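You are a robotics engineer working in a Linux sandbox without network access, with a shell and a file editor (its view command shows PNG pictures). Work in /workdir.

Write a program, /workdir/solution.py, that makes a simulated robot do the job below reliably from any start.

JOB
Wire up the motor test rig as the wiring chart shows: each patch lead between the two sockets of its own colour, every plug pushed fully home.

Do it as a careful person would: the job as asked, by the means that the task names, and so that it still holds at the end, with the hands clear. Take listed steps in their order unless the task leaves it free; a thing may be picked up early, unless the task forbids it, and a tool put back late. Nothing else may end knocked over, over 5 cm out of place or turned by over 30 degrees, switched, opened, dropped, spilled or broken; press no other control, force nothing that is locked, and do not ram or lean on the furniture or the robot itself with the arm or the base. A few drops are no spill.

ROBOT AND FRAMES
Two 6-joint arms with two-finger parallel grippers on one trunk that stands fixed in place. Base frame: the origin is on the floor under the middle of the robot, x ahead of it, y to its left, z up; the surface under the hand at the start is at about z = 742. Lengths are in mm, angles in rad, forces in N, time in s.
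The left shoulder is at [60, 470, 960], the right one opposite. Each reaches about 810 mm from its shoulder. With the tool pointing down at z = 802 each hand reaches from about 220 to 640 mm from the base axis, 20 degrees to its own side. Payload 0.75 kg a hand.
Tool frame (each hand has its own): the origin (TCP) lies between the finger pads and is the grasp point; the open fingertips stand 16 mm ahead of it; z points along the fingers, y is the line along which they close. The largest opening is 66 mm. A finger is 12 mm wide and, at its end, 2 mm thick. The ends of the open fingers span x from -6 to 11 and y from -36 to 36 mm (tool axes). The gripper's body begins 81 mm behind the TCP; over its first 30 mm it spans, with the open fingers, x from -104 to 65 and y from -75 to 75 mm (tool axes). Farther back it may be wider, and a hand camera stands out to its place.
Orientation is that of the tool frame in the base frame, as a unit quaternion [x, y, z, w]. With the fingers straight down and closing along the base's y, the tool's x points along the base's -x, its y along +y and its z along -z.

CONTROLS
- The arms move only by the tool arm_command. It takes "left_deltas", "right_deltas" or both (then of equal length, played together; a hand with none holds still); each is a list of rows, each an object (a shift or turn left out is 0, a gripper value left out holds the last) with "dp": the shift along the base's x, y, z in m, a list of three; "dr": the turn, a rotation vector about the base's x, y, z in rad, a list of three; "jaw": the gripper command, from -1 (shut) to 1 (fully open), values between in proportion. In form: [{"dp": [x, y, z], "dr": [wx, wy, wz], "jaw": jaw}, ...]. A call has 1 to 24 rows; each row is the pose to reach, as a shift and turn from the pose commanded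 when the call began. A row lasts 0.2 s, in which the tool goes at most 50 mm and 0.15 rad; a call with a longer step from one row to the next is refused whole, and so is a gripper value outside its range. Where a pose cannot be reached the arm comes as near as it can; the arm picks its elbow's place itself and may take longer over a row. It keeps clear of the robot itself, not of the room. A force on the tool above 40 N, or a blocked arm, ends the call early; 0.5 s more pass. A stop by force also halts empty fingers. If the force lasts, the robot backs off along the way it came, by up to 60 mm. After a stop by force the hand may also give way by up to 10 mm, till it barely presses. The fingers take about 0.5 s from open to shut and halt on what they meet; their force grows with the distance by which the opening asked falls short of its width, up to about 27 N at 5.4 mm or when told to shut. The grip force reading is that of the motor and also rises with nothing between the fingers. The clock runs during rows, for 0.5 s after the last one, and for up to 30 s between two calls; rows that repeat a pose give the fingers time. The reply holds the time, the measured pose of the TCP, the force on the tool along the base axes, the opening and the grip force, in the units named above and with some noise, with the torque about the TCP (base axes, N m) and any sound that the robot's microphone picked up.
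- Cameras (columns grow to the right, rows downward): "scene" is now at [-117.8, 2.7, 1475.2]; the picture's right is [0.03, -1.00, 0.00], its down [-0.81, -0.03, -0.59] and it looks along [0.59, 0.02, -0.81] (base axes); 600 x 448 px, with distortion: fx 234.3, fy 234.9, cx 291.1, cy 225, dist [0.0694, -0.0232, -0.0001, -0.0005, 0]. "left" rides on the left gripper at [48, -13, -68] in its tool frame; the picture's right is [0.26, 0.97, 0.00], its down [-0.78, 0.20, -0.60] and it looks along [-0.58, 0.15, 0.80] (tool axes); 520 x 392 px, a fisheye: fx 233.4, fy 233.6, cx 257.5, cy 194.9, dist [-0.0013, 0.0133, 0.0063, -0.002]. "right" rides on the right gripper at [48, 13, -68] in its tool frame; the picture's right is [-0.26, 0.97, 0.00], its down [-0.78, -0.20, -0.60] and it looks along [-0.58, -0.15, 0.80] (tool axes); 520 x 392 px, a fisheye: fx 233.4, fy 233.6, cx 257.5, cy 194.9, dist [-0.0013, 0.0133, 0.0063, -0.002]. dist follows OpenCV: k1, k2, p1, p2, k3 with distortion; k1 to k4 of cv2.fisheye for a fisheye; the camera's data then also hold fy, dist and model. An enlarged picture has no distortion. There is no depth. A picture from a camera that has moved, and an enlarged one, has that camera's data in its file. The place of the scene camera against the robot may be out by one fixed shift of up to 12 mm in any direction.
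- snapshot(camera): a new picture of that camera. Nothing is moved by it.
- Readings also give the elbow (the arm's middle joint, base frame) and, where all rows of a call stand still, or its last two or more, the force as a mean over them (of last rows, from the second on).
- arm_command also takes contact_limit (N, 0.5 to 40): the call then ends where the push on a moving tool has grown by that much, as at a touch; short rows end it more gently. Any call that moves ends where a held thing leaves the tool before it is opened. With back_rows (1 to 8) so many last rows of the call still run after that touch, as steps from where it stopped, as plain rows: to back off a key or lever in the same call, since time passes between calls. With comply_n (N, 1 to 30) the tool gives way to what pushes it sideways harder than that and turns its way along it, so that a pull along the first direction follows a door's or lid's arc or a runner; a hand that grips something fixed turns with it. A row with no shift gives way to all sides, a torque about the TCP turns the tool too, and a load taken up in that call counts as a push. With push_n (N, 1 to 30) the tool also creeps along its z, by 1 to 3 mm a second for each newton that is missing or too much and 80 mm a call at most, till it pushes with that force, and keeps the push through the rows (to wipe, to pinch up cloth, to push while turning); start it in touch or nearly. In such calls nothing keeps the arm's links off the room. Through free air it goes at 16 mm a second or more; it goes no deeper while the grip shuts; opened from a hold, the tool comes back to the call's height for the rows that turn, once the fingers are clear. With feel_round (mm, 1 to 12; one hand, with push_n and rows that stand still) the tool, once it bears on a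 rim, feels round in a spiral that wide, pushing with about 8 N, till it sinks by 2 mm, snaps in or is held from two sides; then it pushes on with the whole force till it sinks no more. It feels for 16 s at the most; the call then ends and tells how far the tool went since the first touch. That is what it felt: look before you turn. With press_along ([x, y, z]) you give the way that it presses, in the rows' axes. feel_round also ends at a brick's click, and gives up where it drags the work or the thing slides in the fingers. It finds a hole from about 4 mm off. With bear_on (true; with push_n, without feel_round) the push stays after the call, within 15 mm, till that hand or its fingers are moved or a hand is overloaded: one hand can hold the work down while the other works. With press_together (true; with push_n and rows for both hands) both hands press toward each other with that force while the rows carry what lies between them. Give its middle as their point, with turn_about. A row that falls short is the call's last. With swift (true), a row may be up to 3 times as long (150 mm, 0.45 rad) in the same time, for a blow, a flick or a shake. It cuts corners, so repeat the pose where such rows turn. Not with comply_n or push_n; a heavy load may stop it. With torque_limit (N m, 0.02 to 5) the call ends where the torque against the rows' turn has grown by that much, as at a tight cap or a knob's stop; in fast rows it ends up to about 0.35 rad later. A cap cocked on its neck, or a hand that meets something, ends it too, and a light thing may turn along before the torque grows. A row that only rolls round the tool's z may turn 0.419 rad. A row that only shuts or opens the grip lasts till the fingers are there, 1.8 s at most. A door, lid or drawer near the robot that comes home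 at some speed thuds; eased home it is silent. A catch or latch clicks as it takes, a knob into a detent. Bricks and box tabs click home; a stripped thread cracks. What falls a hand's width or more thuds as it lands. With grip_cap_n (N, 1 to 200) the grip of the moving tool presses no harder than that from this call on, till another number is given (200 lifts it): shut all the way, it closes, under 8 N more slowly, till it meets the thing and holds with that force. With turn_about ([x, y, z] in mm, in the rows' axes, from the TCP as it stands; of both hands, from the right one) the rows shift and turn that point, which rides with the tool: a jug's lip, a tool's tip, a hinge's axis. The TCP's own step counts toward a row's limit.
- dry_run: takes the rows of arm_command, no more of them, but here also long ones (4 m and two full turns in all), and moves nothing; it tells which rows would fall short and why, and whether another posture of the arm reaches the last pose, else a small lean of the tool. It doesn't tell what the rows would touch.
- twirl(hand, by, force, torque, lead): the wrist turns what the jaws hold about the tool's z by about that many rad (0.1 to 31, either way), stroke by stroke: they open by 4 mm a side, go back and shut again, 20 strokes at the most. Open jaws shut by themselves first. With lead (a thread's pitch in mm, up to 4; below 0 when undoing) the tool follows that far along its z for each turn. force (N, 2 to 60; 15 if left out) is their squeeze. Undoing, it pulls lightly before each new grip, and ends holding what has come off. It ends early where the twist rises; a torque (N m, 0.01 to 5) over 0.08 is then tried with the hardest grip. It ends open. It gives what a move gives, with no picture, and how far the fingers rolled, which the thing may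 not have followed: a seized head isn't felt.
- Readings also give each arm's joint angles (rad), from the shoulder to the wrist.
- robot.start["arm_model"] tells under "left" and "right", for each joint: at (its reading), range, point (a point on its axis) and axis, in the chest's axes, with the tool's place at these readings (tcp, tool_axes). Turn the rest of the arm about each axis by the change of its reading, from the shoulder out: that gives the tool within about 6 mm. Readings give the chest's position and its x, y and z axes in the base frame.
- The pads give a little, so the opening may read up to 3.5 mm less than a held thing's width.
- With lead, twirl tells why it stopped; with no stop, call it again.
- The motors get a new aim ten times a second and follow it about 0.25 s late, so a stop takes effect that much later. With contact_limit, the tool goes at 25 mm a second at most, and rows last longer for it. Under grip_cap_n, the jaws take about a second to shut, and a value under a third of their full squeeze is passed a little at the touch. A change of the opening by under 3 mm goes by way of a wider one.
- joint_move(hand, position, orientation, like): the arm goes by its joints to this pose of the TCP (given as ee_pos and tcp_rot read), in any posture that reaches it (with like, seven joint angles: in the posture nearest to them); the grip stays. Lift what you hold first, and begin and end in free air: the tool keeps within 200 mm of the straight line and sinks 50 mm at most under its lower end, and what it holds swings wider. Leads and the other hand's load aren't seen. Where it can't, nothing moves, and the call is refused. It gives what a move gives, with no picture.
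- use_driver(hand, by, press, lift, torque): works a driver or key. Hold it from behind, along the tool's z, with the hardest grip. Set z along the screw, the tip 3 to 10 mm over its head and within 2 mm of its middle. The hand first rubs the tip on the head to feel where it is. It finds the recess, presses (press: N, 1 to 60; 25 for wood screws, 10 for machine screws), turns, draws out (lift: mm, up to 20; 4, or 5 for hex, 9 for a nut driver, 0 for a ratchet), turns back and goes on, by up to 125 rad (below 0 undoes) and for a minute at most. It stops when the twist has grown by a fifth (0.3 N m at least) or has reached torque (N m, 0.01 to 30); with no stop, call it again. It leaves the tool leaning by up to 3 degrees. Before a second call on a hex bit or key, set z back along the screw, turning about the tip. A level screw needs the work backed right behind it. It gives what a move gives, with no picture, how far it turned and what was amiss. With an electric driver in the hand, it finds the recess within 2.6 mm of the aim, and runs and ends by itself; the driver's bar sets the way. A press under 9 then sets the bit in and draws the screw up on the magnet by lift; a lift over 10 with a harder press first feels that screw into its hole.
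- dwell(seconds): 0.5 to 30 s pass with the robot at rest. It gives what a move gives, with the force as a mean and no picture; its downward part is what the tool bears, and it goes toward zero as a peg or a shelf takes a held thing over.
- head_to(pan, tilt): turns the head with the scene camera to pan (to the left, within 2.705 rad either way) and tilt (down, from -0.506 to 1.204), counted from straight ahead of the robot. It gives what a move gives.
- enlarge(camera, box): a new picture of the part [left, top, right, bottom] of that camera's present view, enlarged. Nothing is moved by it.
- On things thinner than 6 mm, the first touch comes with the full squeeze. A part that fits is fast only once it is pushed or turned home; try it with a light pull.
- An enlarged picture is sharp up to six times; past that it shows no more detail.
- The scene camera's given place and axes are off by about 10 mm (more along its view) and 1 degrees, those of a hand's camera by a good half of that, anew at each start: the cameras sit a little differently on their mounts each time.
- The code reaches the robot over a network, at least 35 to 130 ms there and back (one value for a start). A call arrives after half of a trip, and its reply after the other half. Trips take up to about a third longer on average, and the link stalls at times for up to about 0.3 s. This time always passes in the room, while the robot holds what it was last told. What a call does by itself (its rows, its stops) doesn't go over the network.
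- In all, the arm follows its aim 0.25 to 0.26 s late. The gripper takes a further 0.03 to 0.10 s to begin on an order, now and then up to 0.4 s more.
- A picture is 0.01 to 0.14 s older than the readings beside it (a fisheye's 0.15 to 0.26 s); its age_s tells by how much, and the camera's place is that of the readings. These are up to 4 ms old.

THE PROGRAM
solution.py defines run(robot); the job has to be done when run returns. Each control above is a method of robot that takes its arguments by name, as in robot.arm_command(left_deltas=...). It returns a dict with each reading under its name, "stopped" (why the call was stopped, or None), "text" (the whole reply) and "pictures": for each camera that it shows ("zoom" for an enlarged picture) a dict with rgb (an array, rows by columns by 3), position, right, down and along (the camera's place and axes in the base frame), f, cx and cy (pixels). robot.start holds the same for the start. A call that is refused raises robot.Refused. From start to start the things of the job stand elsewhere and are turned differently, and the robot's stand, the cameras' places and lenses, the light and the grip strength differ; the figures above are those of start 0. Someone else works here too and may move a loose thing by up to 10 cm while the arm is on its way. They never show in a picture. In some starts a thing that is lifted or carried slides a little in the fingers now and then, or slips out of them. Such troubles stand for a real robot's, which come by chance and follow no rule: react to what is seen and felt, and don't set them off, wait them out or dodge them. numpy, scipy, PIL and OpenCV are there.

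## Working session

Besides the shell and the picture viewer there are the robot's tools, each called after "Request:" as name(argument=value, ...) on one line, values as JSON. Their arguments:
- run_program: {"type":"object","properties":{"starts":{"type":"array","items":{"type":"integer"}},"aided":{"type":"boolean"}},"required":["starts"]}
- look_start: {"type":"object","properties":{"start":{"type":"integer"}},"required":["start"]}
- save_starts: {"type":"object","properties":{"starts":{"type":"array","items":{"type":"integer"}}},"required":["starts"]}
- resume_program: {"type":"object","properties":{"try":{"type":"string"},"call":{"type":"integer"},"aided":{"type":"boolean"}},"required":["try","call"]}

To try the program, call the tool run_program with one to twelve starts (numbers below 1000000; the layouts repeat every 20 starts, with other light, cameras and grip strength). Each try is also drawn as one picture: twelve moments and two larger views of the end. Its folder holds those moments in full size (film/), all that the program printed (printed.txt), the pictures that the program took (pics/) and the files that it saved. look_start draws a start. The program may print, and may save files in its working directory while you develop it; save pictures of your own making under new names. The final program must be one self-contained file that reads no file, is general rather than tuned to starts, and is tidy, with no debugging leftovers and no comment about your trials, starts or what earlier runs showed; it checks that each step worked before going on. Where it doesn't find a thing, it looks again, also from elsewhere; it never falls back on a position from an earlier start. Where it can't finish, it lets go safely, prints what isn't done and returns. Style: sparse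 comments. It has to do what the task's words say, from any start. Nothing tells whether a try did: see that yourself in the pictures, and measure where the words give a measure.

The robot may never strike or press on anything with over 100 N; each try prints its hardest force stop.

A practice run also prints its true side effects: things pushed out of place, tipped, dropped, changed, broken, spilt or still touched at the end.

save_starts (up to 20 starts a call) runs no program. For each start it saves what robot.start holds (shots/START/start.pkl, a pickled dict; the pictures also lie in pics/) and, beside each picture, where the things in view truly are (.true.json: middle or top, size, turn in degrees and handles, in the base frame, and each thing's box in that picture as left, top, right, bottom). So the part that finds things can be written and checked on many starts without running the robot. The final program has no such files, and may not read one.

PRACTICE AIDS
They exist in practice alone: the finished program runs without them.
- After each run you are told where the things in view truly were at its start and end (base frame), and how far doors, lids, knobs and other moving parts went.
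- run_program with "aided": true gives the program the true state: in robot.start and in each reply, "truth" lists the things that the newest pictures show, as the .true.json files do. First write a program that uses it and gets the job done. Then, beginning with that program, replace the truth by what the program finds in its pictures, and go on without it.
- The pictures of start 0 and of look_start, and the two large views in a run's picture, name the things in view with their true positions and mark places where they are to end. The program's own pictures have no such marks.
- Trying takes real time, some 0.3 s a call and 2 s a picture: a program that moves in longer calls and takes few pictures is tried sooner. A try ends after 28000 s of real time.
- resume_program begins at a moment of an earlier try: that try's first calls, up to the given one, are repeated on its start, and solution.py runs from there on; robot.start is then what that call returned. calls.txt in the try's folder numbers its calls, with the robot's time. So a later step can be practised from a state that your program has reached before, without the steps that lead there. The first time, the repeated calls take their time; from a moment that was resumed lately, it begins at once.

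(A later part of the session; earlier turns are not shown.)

View /workdir/view/c1.png

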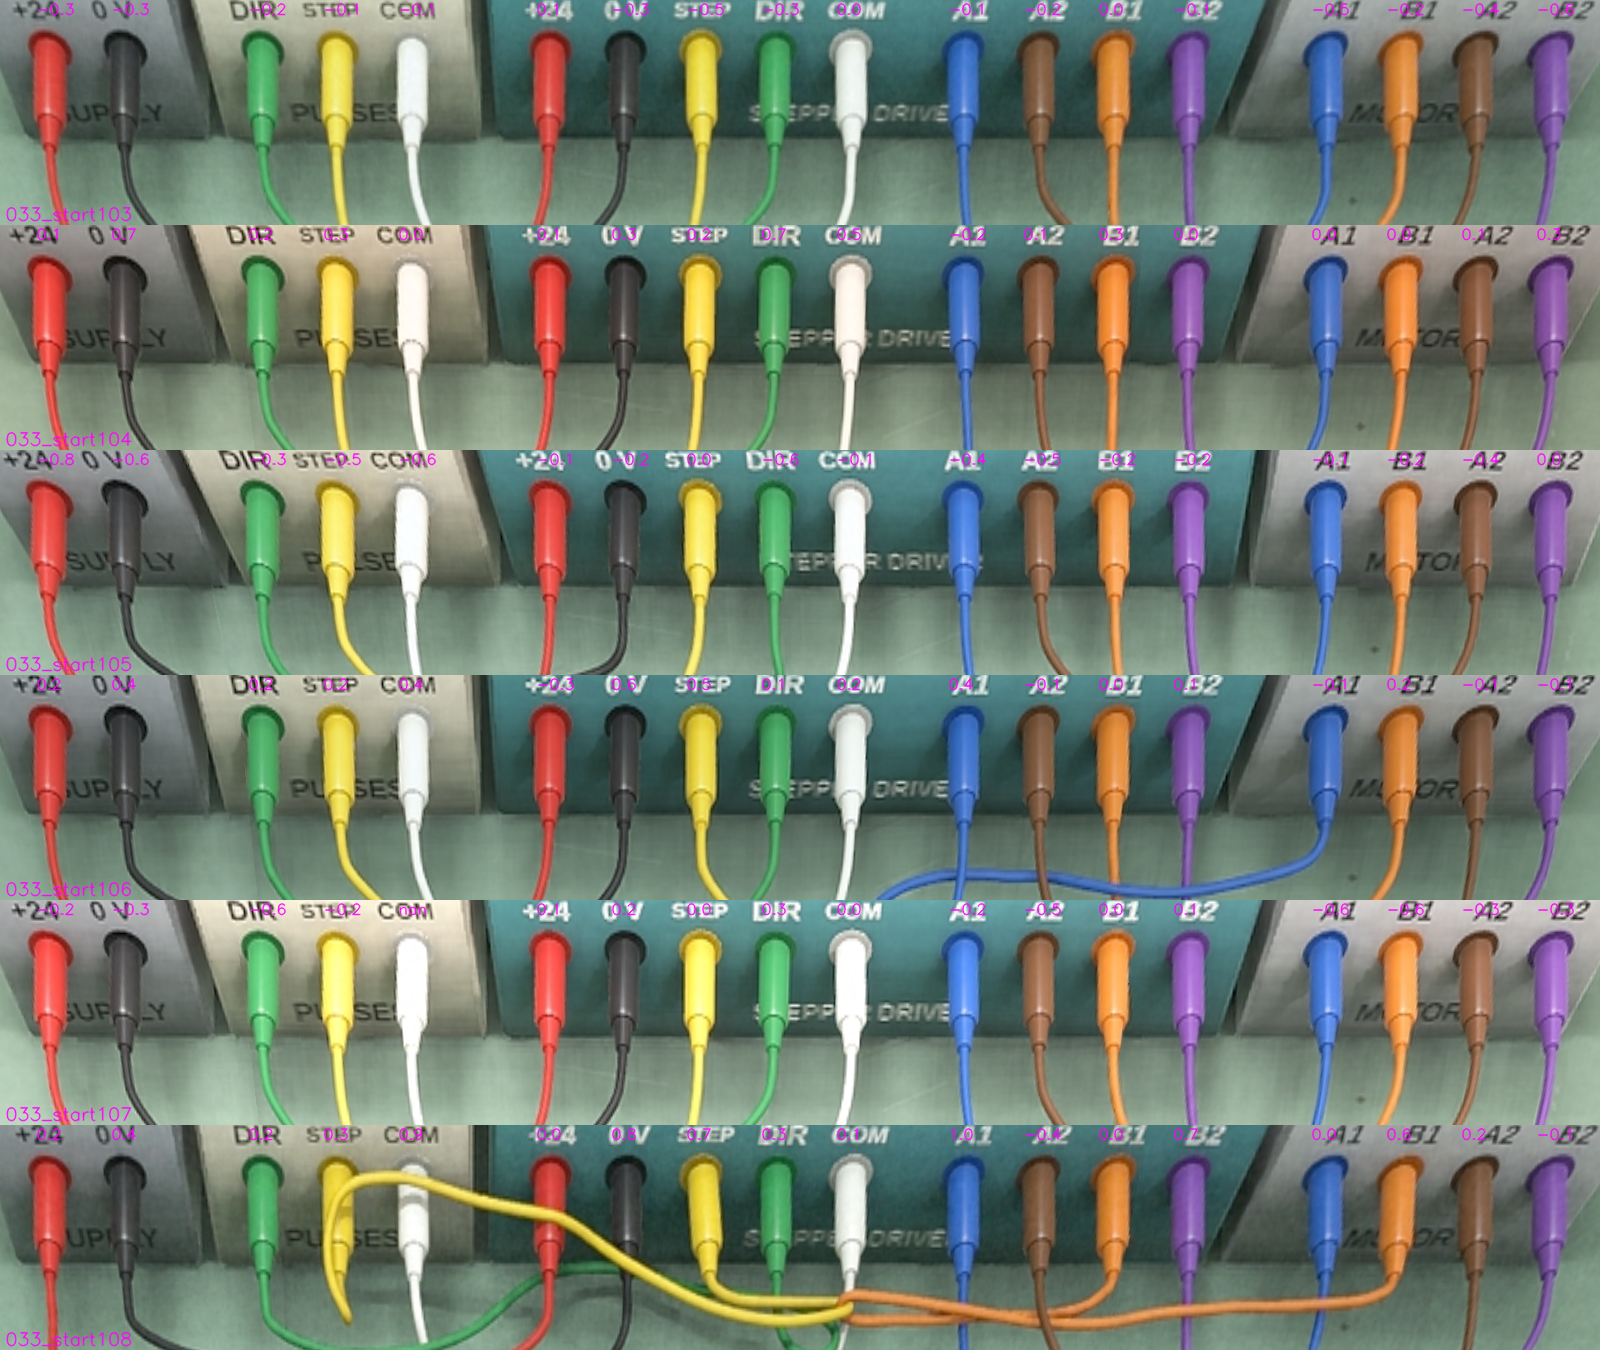

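View /workdir/view/c2.png

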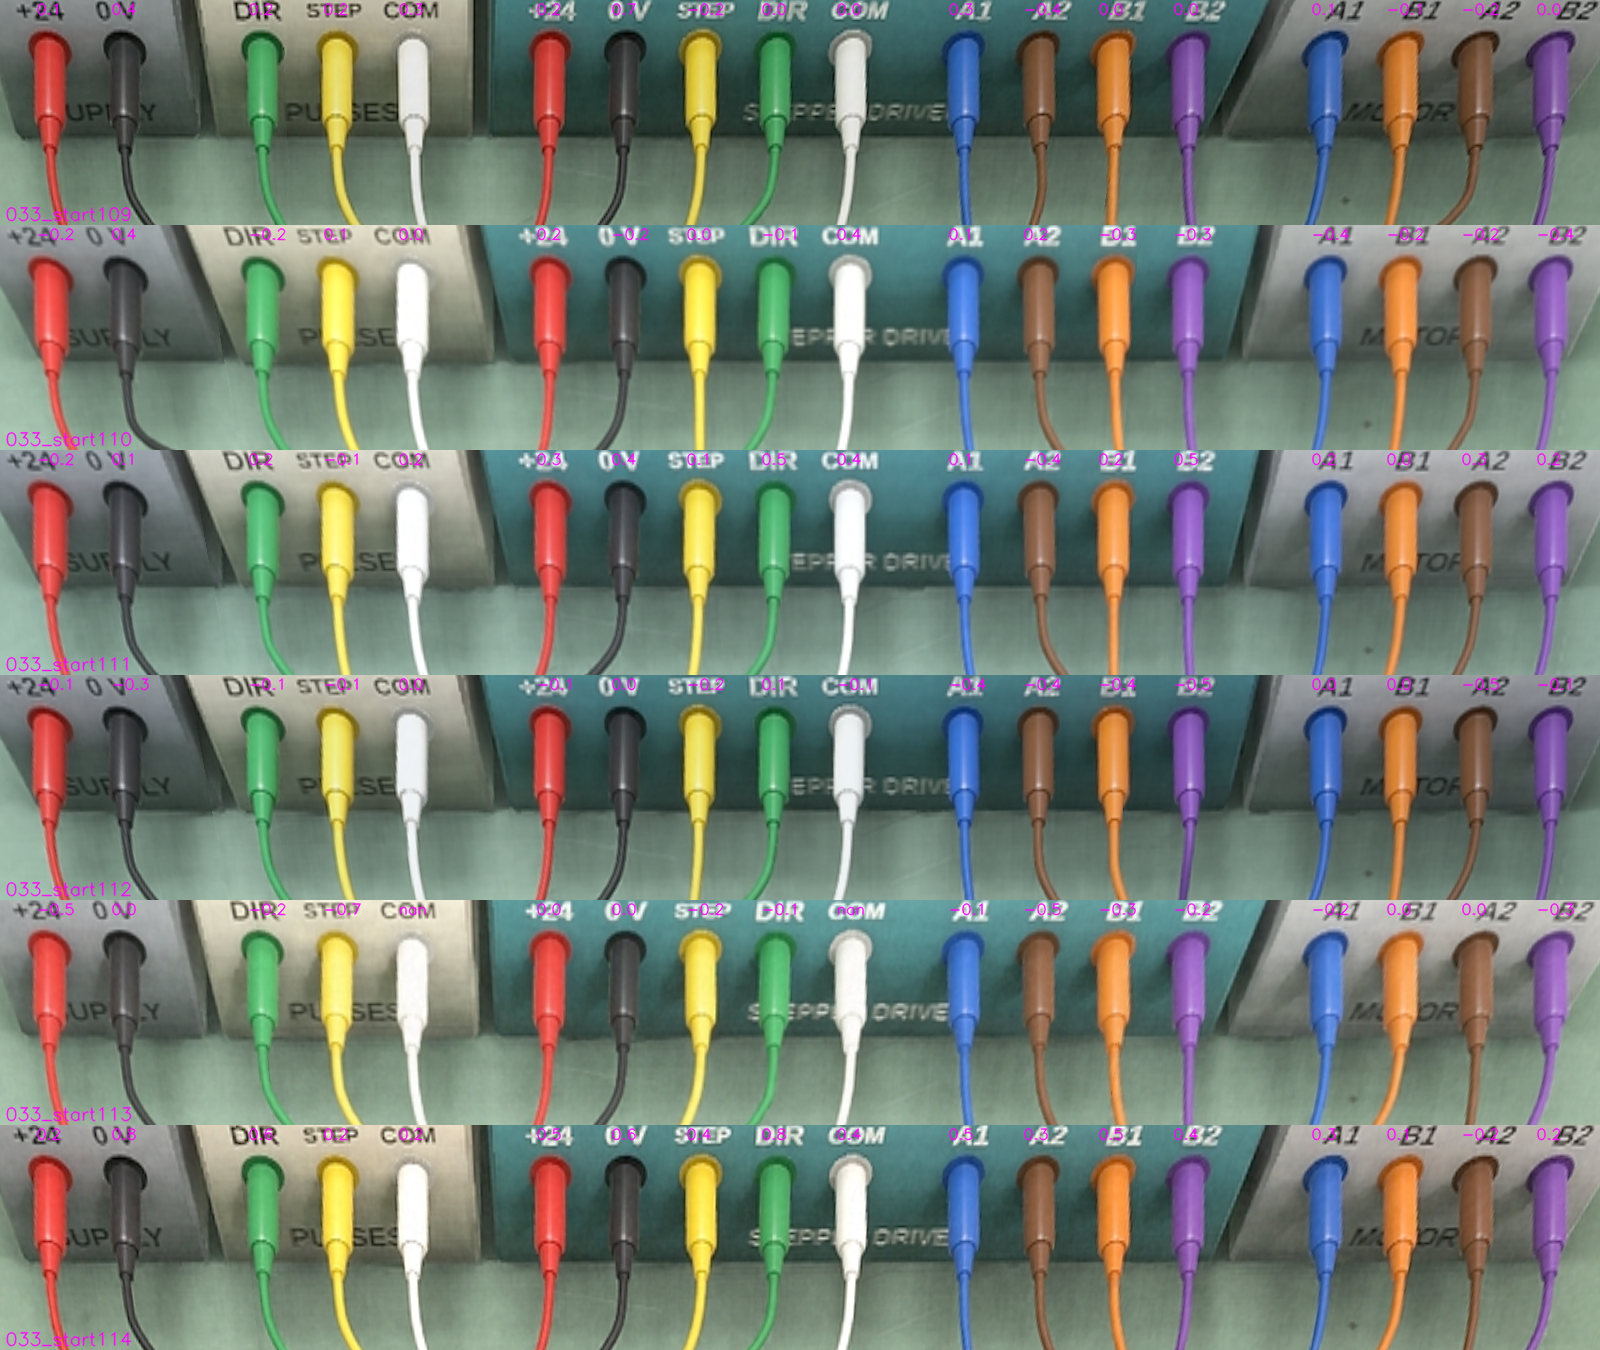

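```bash
cd /workdir && ls && wc -l dev/p[0-9]_*.py && cat build.py && awk '$1>=1120 && $1<=1175' runs/033_start104/log.txt | cut -c1-220
```

```text
build.py
dev
pics
runs
sheet.py
shots
solution.py
start0
view
  301 dev/p1_geo.py
  150 dev/p2_arm.py
  220 dev/p3_plug.py
  160 dev/p4_hand.py
  207 dev/p5_bench.py
  531 dev/p6_job.py
 1569 total
import sys,glob
final='final' in sys.argv
out=''
for f in sorted(glob.glob('/workdir/dev/p[0-9]_*.py')):
    s=open(f).read()
    if '#--\n' in s: s=s.split('#--\n',1)[1]
    out+=s
if final: out=''.join(l for l in out.splitlines(True) if not l.rstrip().endswith('#dbg'))
open('/workdir/solution.py','w').write(out)
compile(out,'solution.py','exec'); print(len(out.splitlines()),'lines')
1133.1 stands 4:0.0 9:0.5 2:0.2 8:0.6 5:0.3 0:0.2 1:0.6 6:0.3 3:0.3 7:0.2 13:1.0 17:0.3 12:0.3 10:0.2 15:-0.2 proud [13]
1133.1 order ['brown', 'blue']
1133.1 == way brown cost 1.8 [ 345.23 -341.6 ] -7 to 11 -124.0 right 30
1138.5 hover brown share 0.95 h -0.6 shift [ 1.61 -1.25 -0.55] [-0.04 -0.34  0.09] q [ 0.77  0.1   2.65 -1.46  0.41  2.29]
1138.5   room [10.  0.  5.  5.]
1140.4   settle [-1.58 -1.23 -0.67]
1142.4 down miss [-1.22  0.05  0.57] tip z 0.6 [-18.   -3.8  27.3]
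1143.5 STOP stopped in row 1 (right hand): the force on the tool passed its limit at 40 N (the readings are from after the stop); the commanded pose is now the measured one
1144.3 shut 10.2 [-0.29 -2.78  0.76] [-10.91  -3.57  15.21]
1145.3 drawn share 0.88 [ 1.38 -0.33  0.25] [-0.   -2.31 -0.69] q [ 0.76  0.28  2.67 -1.91  0.43  2.8 ]
1145.3 overlaid 0.03
1150.0 held share 0.98 [ 0.43 -0.2  -0.09] [-0.    0.1  -0.21] q [ 0.87  0.66  1.59 -0.59  0.67  1.32]
1150.0 socket [0.   0.19 0.18] [0.63 0.43]
1153.8 entry [-2.62  0.13  1.37]
1157.5   press 11 0 [ 1.91  2.99 -0.34] [-0.16  0.21  0.47] [-10.59   3.29  -3.81] 
1159.1   press 2 0 [ 1.53  3.06 -0.24] [0.07 0.08 0.06] [-0.7  4.6 -3.2] 
1161.6 held share 0.98 [ 0.25 -0.14 -0.25] [-0.    0.02  0.09] q [ 0.88  0.66  1.58 -0.59  0.67  1.32]
1161.6 socket [0.   0.11 0.1 ] [0.88 0.74]
1165.6 entry [-2.57 -1.04 -0.11]
1169.3   press 11 0 [11.64 -0.5  -0.86] [-0.05 -0.58  0.61] [-11.67  -2.75  -2.37] 
1170.9   press 16 0 [17.32 -0.18 -0.99] [-0.18 -0.58  1.04] [-19.62  -4.11  -2.48] SNAP
1172.7   press 2 0 [17.29 -0.16 -1.08] [-0.17 -0.01  0.44] [-10.8  -5.8   1.4] SNAP
```

```bash
cd /workdir && cat dev/p1_geo.py dev/p2_arm.py
```

```text
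from collections import Counter, defaultdict, namedtuple
from contextlib import suppress
from itertools import combinations, product

import cv2
import numpy as np
from scipy.optimize import least_squares
from scipy.spatial.transform import Rotation as Rot

# Lengths in mm. The world frame is the base frame, tied to the rig as the scene camera sees it.
TABLE = 742.0
SOCKET_Z = TABLE + 42.0
DISC_R = 8.5
SOCKETS = [('red', 0), ('black', 30), ('green', 85), ('yellow', 115), ('white', 145), ('red', 200), ('black', 230),
           ('yellow', 260), ('green', 290), ('white', 320), ('blue', 365), ('brown', 395), ('orange', 425),
           ('purple', 455), ('blue', 510), ('orange', 540), ('brown', 570), ('purple', 600)]
ALONG = np.array([s[1] for s in SOCKETS], float)

# A plug's frame lies in the middle of its barrel, with x toward the pin.
BARREL_R, BARREL_END, PIN_END, TAIL_END = 5.95, 14.4, 30.4, -25.6
TAIL_R = (4.2, 2.8)
LYING_Z = TABLE + BARREL_R
CABLE = 330.0

# Log colour against the mat: red - green, blue - green, lightness.
TONES = dict(red=(1.3, 0.02, -0.45), green=(-0.62, -0.38, -0.4), yellow=(0.34, -1.08, 0.0), orange=(0.72, -0.62, -0.15),
             blue=(-0.32, 0.73, -0.34), purple=(0.58, 0.82, -0.2), brown=(0.48, -0.17, -0.7), black=(0.14, 0.1, -0.8),
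             white=(0.17, 0.11, 0.4))
COLOURS = list(TONES)
# The colours whose shaded side or edge can pass for another one.
SHADE_OF = dict(brown=('orange', 'yellow', 'red'), orange=('yellow',), red=('orange',), black=[c for c in TONES if c != 'black'])
X, Y, Z = np.eye(3)
import pickle, time, os  #dbg
np.set_printoptions(precision=2, suppress=True, linewidth=220)  #dbg
DBG = dict(file=None, log=None, t=0)  #dbg
def note(kind, **data):  #dbg
    if 'reply' in data: DBG['t'] = data['reply']['clock']; data['reply'] = {k: v for k, v in data['reply'].items() if k != 'pictures'}  #dbg
    data = {k: dict(v.__dict__, isview=1) if isinstance(v, View) else [dict(w.__dict__, isview=1) for w in v] if k == 'views' else v for k, v in data.items()}  #dbg
    if DBG['file']: pickle.dump((kind, DBG['t'], data), DBG['file']); DBG['file'].flush()  #dbg
def log(*a):  #dbg
    print('%6.1f' % DBG['t'], *a, file=DBG['log'], flush=True)  #dbg


def rot(v):
    return cv2.Rodrigues(np.array(v, float))[0]


def rotvec(R):
    return Rot.from_matrix(R).as_rotvec()


def frame(R=np.eye(3), p=(0, 0, 0)):
    T = np.eye(4)
    T[:3, :3], T[:3, 3] = R, p
    return T


def inverse(T):
    return frame(T[:3, :3].T, -T[:3, :3].T @ T[:3, 3])


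def apply(T, P):
    return np.asarray(P) @ T[:3, :3].T + T[:3, 3]


def unit(v):
    return v / (np.linalg.norm(v, axis=-1, keepdims=True) + 1e-12)


def nudge(T, x):
    return frame(rot(x[3:6]) @ T[:3, :3], T[:3, 3] + x[:3])


def shifted(T, d):
    return frame(p=d) @ T


def difference(a, b):
    return np.r_[a[:3, 3] - b[:3, 3], rotvec(a[:3, :3] @ b[:3, :3].T)]


def sigmoid(x):
    return 1 / (1 + np.exp(-np.clip(x, -30, 30)))


def grid(origin, a, us, b, vs):
    return origin + np.asarray(us)[:, None, None] * a + np.asarray(vs)[None, :, None] * b


def peak(m):
    i, j = np.unravel_index(np.argmax(m), m.shape)
    if not (0 < i < m.shape[0] - 1 and 0 < j < m.shape[1] - 1):
        return None

    def off(a, b, c):
        return 0.5 * (a - c) / min(a - 2 * b + c, -1e-9)
    return i + off(*m[i - 1:i + 2, j]), j + off(*m[i, j - 1:j + 2]), m[i, j]


class View:
    """A picture with the pose of its camera: `told` as given, `T` as corrected."""

    def __init__(self, pic):
        self.rgb = pic['rgb']
        self.f = np.array([pic['f'], pic.get('fy', pic['f'])])
        self.c = np.array([pic['cx'], pic['cy']])
        self.dist, self.fisheye = pic.get('dist'), pic.get('model') == 'fisheye'
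        axes = Rot.from_matrix(np.array([pic['right'], pic['down'], pic['along']]).T).as_matrix()
        self.T = self.told = frame(axes, pic['position'])

    def local(self, P):
        return (P - self.T[:3, 3]) @ self.T[:3, :3]

    def pixels(self, c):
        d = self.dist
        if self.fisheye:
            r = np.hypot(c[..., 0], c[..., 1]) + 1e-9
            t = np.arctan2(r, c[..., 2])
            k = t * np.polyval([*d[::-1], 1], t * t) / r
        else:
            k = 1 / np.maximum(c[..., 2], 1e-3)
            if d is not None:
                r2 = np.minimum((c[..., 0] ** 2 + c[..., 1] ** 2) * k * k, 3)
                k = k * (1 + d[0] * r2 + d[1] * r2 * r2)
        return c[..., :2] * k[..., None] * self.f + self.c

    def project(self, P):
        return self.pixels(self.local(P))

    def at(self, uv):
        uv = uv.astype(np.float32)
        h, w = self.rgb.shape[:2]
        ok = (uv[..., 0] >= 0) & (uv[..., 1] >= 0) & (uv[..., 0] <= w - 1) & (uv[..., 1] <= h - 1)
        return cv2.remap(self.rgb, uv, None, cv2.INTER_LINEAR, borderMode=cv2.BORDER_REPLICATE).astype(np.float32), ok

    def sample(self, P):
        return self.at(self.project(P))


def mosaic(views, P):
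    im, seen = np.zeros(P.shape, np.float32), np.zeros(P.shape[:2], bool)
    for v in views:
        a, ok = v.sample(P)
        im[ok] = a[ok]
        seen |= ok
    return im, seen


def mat_colour(rgb):
    """The colour of the well-lit mat, from a picture that shows more of it than of anything else."""
    c = rgb.reshape(-1, 3)[::7].astype(np.float32) + 1
    c = c[c[:, 1] >= 0.5 * np.percentile(c[:, 1], 80)]
    tint = np.log(c[:, ::2] / c[:, 1:2])
    tries = tint[::len(tint) // 100 + 1]
    near = np.linalg.norm(tint - tries[:, None], axis=2) < 0.06
    c = c[near[near.sum(1).argmax()]]
    return np.median(c[c[:, 1] >= np.percentile(c[:, 1], 30)], 0)


def tone(rgb, mat):
    v = np.log(rgb / mat + 0.1) - np.float32(np.log(1.1))
    return np.stack([v[..., 0] - v[..., 1], v[..., 2] - v[..., 1], v.mean(-1)], -1)


def unlikeness(t, centre, colour):
    """Squared distance of tones from a shade of a lead's colour, in standard deviations."""
    a, b, light = map(float, centre)
    m = float(np.hypot(a, b))
    along = (t[..., 0] * a + t[..., 1] * b) / m - m
    across = (t[..., 1] * a - t[..., 0] * b) / m
    dl = t[..., 2] - light
    if colour in ('black', 'white'):
        dl = np.maximum(dl if colour == 'black' else -dl, 0)
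        return (along / 0.07) ** 2 + (across / 0.06) ** 2 + (dl / (0.3 if colour == 'black' else 0.15)) ** 2
    return (along / (0.02 + 0.2 * m)) ** 2 + (across / (0.05 + 0.06 * m)) ** 2 + (dl / 0.4) ** 2


def memberships(rgb, mat, colours=COLOURS):
    """How far each pixel belongs to each of these colours of leads, or to the 'mat'."""
    t, like = tone(rgb, mat), {}
    for c, (a, b, light) in TONES.items():
        lit = 1.1 * np.exp(light + np.array([a, 0, b]) - (a + b) / 3) + 0.02
        shades = [TONES[c], tone(np.minimum(lit * mat, 255), mat)][:1 if c == 'black' else 2]
        like[c] = np.exp(-0.5 * np.minimum(np.min([unlikeness(t, s, c) for s in shades], 0), 60))
    like['yellow'] += (rgb[..., :2].min(-1) > 240) & (rgb[..., 2] < 185)  # its gloss in an overexposed picture
    dl = np.maximum(np.maximum(-0.7 - t[..., 2], t[..., 2] - 0.2), 0)
    like['mat'] = 2 * np.exp(-0.5 * np.minimum((t[..., 0] ** 2 + t[..., 1] ** 2) / 0.045 ** 2 + (dl / 0.15) ** 2, 60))
    total = sum(like.values()) + 0.01
    return {c: like[c] / total for c in colours}


def strange(rgb, mat, colour, own=True):
    """How far each pixel shows a lead, whatever the light on it. Where `own`, this colour doesn't count."""
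    return np.min([sum(m * np.logical_not(own) if c == colour else m for c, m in memberships(rgb, mat * light).items())
                   for light in (1.5, 1, 0.6, 0.35)], 0)


def socket_shapes(u, v):
    """What a socket on its panel is made of: ground, slope of the light, disc, hole and metal ring."""
    r = np.hypot(u, v)
    return np.stack([np.ones_like(r), v] + [sigmoid((a - r) / 0.3) for a in (DISC_R, 2.45, 3.25)], 1)


def disc_fit(im, step):
    """At each place of a face-on picture: the share of its variance that a socket explains, and the disc's colour."""
    n = int(12 / step)
    v, u = np.mgrid[-n:n + 1, -n:n + 1] * step
    r = np.hypot(u, v)
    use = r <= 12
    Q = np.linalg.qr(socket_shapes(u[use], v[use]))[0]

    def corr(img, w):
        k = np.zeros(r.shape, np.float32)
        k[use] = w
        return cv2.filter2D(img, -1, k)[n:-n, n:-n]
    im = im - 128
    parts = [(corr(im, q) ** 2).sum(-1) for q in Q.T]
    total = corr((im * im).sum(-1), 1) - parts[0] - parts[1]
    ring = (r[use] > 4) & (r[use] < 7.5)
    return sum(parts[2:]) / (np.maximum(total, 0) + 40 * use.sum()), corr(im, ring / ring.sum()) + 128, n


def match_row(views, mat, x, y, half, least, tolerance):
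    """Finds the row of sockets near the plane at x. Returns {socket: place on that plane}."""
    step = 0.75
    P = grid(np.array([x, y, SOCKET_Z]), -Z, np.arange(-110, 110, step), -Y, np.arange(-half, half, step))
    im, ok = mosaic(views, P)
    score, colour, n = disc_fit(im, step)
    hit = (score == cv2.dilate(score, np.ones((21, 21)))) & (score > 0.35) & ok[n:-n, n:-n]
    order = np.argsort(-score[hit])[:40]
    C, t = P[n:-n, n:-n][hit][order], tone(colour[hit][order], mat)
    hue = np.array([np.hypot(*(t[:, :2] - TONES[c][:2]).T) / (0.2 + 0.35 * np.hypot(*TONES[c][:2])) for c, _ in SOCKETS])
    pairs = np.argwhere(hue < 1)
    best, found = 0, {}
    for i, a in pairs:
        for j, b in pairs[pairs[:, 0] > i]:
            along = (C[b] - C[a]) / (ALONG[j] - ALONG[i])
            if 0.7 < -along[1] < 1.4 and abs(along[2]) < 0.2:
                d = np.linalg.norm((C[a] + np.outer(ALONG - ALONG[i], along))[:, None] - C, axis=2) + 99 * (hue > 1)
                good = np.flatnonzero(d.min(1) < tolerance)
                worth = (2 - d.min(1)[good] / tolerance).sum()
                if worth > best and len(good) >= least:
                    best, found = worth, {k: C[d[k].argmin()] for k in good}
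    return found


def depth_in(uv, corners):
    """How many pixels each point lies inside the hull of the corners."""
    hull = cv2.convexHull(corners.astype(np.float32))[:, 0]
    edge = unit(np.roll(hull, -1, 0) - hull)
    normal = np.stack([-edge[:, 1], edge[:, 0]], 1)
    return (uv @ normal.T - (hull * normal).sum(1)).min(-1)


def find_socket(view, centre, reach, hidden=(), least=0.45):
    """Where an empty socket shows within `reach` of its expected place, or None. `hidden` are bodies before it."""
    g = np.arange(-reach - 11, reach + 11, 0.5)
    P = grid(centre, Z, g, Y, g)
    uv = view.project(P)
    im, ok = view.at(uv)
    for corners in hidden:
        ok &= depth_in(uv, view.project(corners)) < -0.01 * view.f[0]
    rgb, (u, v) = im[ok], (P[ok] - centre)[:, 1:].T

    def misfit(c, use):
        A = socket_shapes(u[use] - c[0], v[use] - c[1])
        return [rgb[use] - B @ np.linalg.solve(B.T @ B + 1e-3 * np.eye(B.shape[1]), B.T @ rgb[use]) for B in (A, A[:, :2], A[:, :3])]

    def near(c, r=11):
        return np.hypot(u - c[0], v - c[1]) < r

    def merit(c):
        if near(c, 4).sum() < 60:
            return 0, 0
        full, ground, disc = [(e * e).sum() + 10 * len(e) for e in misfit(c, near(c))]
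        return 1 - full / ground, 1 - full / disc
    steps = np.arange(-reach, reach + 0.1, 1.5)
    c = max(((a, b) for a in steps for b in steps), key=lambda c: sum(merit(c)))
    if sum(merit(c)) > 0.3:
        use = near(c)
        c = least_squares(lambda x: misfit(x, use)[0].ravel(), c, loss='soft_l1', f_scale=8, xtol=1e-3, ftol=1e-4).x
    whole, core = merit(c)
    DBG['sock'] = whole, core  #dbg
    return centre + np.r_[0, c] if whole > least and core > least - 0.33 and np.abs(c).max() < reach + 1 else None


def find_rig(views):
    """The sockets' places, and the scene camera's pose corrected to agree with them."""
    v = views[1]
    eye = v.T[:3, 3]
    hits = match_row(views, mat_colour(v.rgb), 535.0, 0, 620, 12, 3)
    if not hits:
        return None
    K, P = list(hits), np.array(list(hits.values()))
    level = eye + (P - eye) * ((SOCKET_Z - eye[2]) / (P[:, 2] - eye[2]))[:, None]
    S = np.array([level[:, 0].mean(), (level[:, 1] + ALONG[K]).mean(), SOCKET_Z]) - np.outer(ALONG, Y)
    rays = unit(v.local(P))

    def cost(x):
        return np.r_[(unit(apply(inverse(nudge(v.told, x)), S[K])) - rays).ravel() / 3e-4, x[:3] / 10, x[3:] / 0.015]
    return S, nudge(v.told, least_squares(cost, np.zeros(6), x_scale=[1, 1, 1, .001, .001, .001]).x)
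from p1_geo import *
#--


def intrusion(tool):
    """How much too near to the robot's trunk the back of the hand comes."""
    return max(148 - apply(tool, [[100, 0, -90], [15, 0, -205]])[:, 0].min(), 0)


def finger(gap, side, length=30):
    """Corners of the last part of a finger in the tool frame; the first is the tip nearest to the camera."""
    edges = (6, -0.2, 0, 0.03), (6, 0.133, 0.8, 0.607), (-6, -0.133, 0, 0.03), (-6, -0.133, 0.8, 0.607)
    return np.array([[x + dx * s, side * (gap / 2 + y + dy * s), 16 - s] for s in (0, length) for x, dx, y, dy in edges])


def fingertips(gap):
    return np.array([finger(gap, side)[0] for side in (1, -1)])


def find_fingertip(view, tool, gap, side, reach):
    """The ray to a fingertip in the axes of an enlarged picture, or None."""
    corners = view.project(apply(tool, finger(gap, side)))
    n, m = int(view.f[0] * 0.07), int(view.f[0] * reach / 90)
    centre = np.round(corners[0])

    def window(k):
        return grid(centre, np.array([0, 1]), np.arange(-k, k + 1), np.array([1, 0]), np.arange(-k, k + 1))
    shape = sigmoid(-depth_in(window(n), corners) / 0.6).astype(np.float32)
    grey = view.at(window(n + m))[0].max(-1)
    p = peak(cv2.matchTemplate(np.minimum(grey, 0.8 * mat_colour(view.rgb)[1]), shape, cv2.TM_CCOEFF_NORMED))
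    if p is None or p[2] < 0.85:
        return None
    return unit(np.r_[(corners[0] + [p[1] - m, p[0] - m] - view.c) / view.f, 1])


def turns(axes, points, angles):
    """The transforms of turns about lines, for arrays of them."""
    R = Rot.from_rotvec((axes * angles[..., None]).reshape(-1, 3)).as_matrix().reshape(*angles.shape, 3, 3)
    T = np.zeros((*angles.shape, 4, 4))
    T[..., :3, :3], T[..., 3, 3] = R, 1
    T[..., :3, 3] = points - (R @ points[..., None])[..., 0]
    return T


class Geometry:
    """An arm's kinematics, and a model of how its true pose departs from its readings, learnt from its camera."""
    JOINTS = [0, 1, 3, 4, 5, 6]
    # Base shift, joint offsets, joint give under load, joint gains, camera shift and turn.
    SPREAD = np.r_[15, 15, 3, [0.035] * 6, [0.012] * 6, [0.004] * 6, [5] * 3, [0.009] * 3]

    def __init__(self, start, hand):
        model, chest = start['arm_model'][hand], np.array(start['chest position'])
        self.q0 = np.array(model['at'])[self.JOINTS]
        self.points = np.array(model['point'])[self.JOINTS] + chest
        self.axes = unit(np.array(model['axis'])[self.JOINTS])
        self.tool0 = frame(Rot.from_matrix(np.array(model['tool_axes']).T).as_matrix(), np.array(model['tcp']) + chest)
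        self.wrist = apply(inverse(self.tool0), self.points[4])
        _, axes, points = self.chain(np.zeros(6))
        upper, fore = points[2] - points[1], points[4] - points[2]
        self.signs, self.links = np.round(axes.sum(1)), np.linalg.norm([upper, fore], axis=1)
        self.crook = np.arctan2(upper[0], upper[2])
        self.mount = inverse(read_pose(start, hand)) @ View(start['pictures'][hand]).told
        self.x = np.zeros(len(self.SPREAD))
        self.postures, self.sights, self.tips = [], [], []

    def chain(self, q):
        T, axes, points = np.eye(4), [], []
        for a, p, step in zip(self.axes, self.points, turns(self.axes, self.points, q - self.q0)):
            axes.append(T[:3, :3] @ a)
            points.append(apply(T, p))
            T = T @ step
        return T @ self.tool0, np.array(axes), np.array(points)

    def angles(self, read):
        """The joint angles for a pose, with the elbow up and the wrist bent forward."""
        d = apply(read, self.wrist) - self.points[1]
        reach, lean, yaw = np.linalg.norm(d), np.arctan2(np.hypot(d[0], d[1]), d[2]), np.arctan2(d[1], d[0])
        up, down = np.arccos(np.clip((self.links ** 2 + reach ** 2 - self.links[::-1] ** 2) / (2 * self.links * reach), -1, 1))
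        M = (rot(Z * yaw) @ rot(Y * (lean + down))).T @ read[:3, :3]
        return self.signs * [yaw, lean - up - self.crook, up + down + self.crook,
                             np.arctan2(M[1, 2], M[0, 2]), np.arccos(np.clip(M[2, 2], -1, 1)), np.arctan2(M[2, 1], -M[2, 0])]

    def strain(self, goal, leeway=0.0):
        """The cost of a true pose near full stretch or a straight wrist; infinite where the arm mustn't go."""
        read = self.to_read(goal, 1)
        q, reach = np.abs(self.angles(read)), np.linalg.norm(apply(read, self.wrist) - self.points[1])
        if max((abs(reach - 394) - 194) / 150, abs(q[4] - 1.15) - 0.9, q[3] - 2.3, q[5] - 2.8) > leeway:
            return np.inf
        return max(reach - 545, 0) / 30 + max(0.45 - q[4], 0) * 5

    def posture(self, q):
        T, axes, points = self.chain(q)
        load = np.array([(points[4] + T[:3, 3]) / 2] * 3 + [T[:3, 3]] * 3)
        return axes, points, np.cross(axes, load - points)[:, 2] / 300, q - self.q0

    @staticmethod
    def departure(x, axes, points, lever, q):
        steps = turns(axes, points, x[3:9] + x[9:15] * lever + x[15:21] * q)
        T = frame(p=x[:3])
        for i in range(6):
            T = T @ steps[..., i, :, :]
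        return T

    def true(self, read, q):
        return self.departure(self.x, *self.posture(q)) @ read

    def to_read(self, goal, rounds=3):
        read = goal
        for _ in range(rounds):
            read = inverse(self.departure(self.x, *self.posture(self.angles(read)))) @ goal
        return read

    def place(self, view, q):
        """Corrects a hand picture's pose, and notes the true pose of the tool in it."""
        view.q, view.read = q, view.told @ inverse(self.mount)
        view.tool = self.true(view.read, q)
        view.T = view.tool @ nudge(self.mount, self.x[21:])
        return view

    def saw(self, view, found, known):
        """Notes that things at the `known` places show where the view would put `found`."""
        if len(known):
            self.postures.append((*self.posture(view.q), view.read))
        for a, b in zip(found, known):
            ray = view.local(a)
            self.sights.append((len(self.postures) - 1, unit(ray), b, (0.15 + np.linalg.norm(ray) / 1000) / np.linalg.norm(ray)))

    def learn(self):
        tip_rays, tip_places = np.reshape(self.tips, (-1, 2, 3)).transpose(1, 0, 2)
        if self.sights:
            *posture, read = map(np.array, zip(*self.postures))
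            index, rays, places, noise = map(np.array, zip(*self.sights))

        def cost(y):
            x = y * self.SPREAD
            mount = nudge(self.mount, x[21:])
            e = (unit(apply(inverse(mount), tip_places)) - tip_rays) / 0.001
            if self.sights:
                T = (self.departure(x, *posture) @ read @ mount)[index]
                seen = unit(((places - T[:, :3, 3])[:, None] @ T[:, :3, :3])[:, 0])
                e = np.r_[(seen - rays) / noise[:, None], e]
            size = (e * e).sum(1, keepdims=True) / 4 + 1e-9
            return np.r_[(e * np.sqrt(2 * (np.sqrt(1 + size) - 1) / size)).ravel(), y]
        fit = least_squares(cost, self.x / self.SPREAD, xtol=1e-4, ftol=1e-4, max_nfev=30)
        self.x = fit.x * self.SPREAD
        self.fit = fit  #dbg


def read_pose(reply, hand):
    return frame(Rot.from_quat(reply[hand + '_tcp_rot']).as_matrix(), reply[hand + '_ee_pos'])
```

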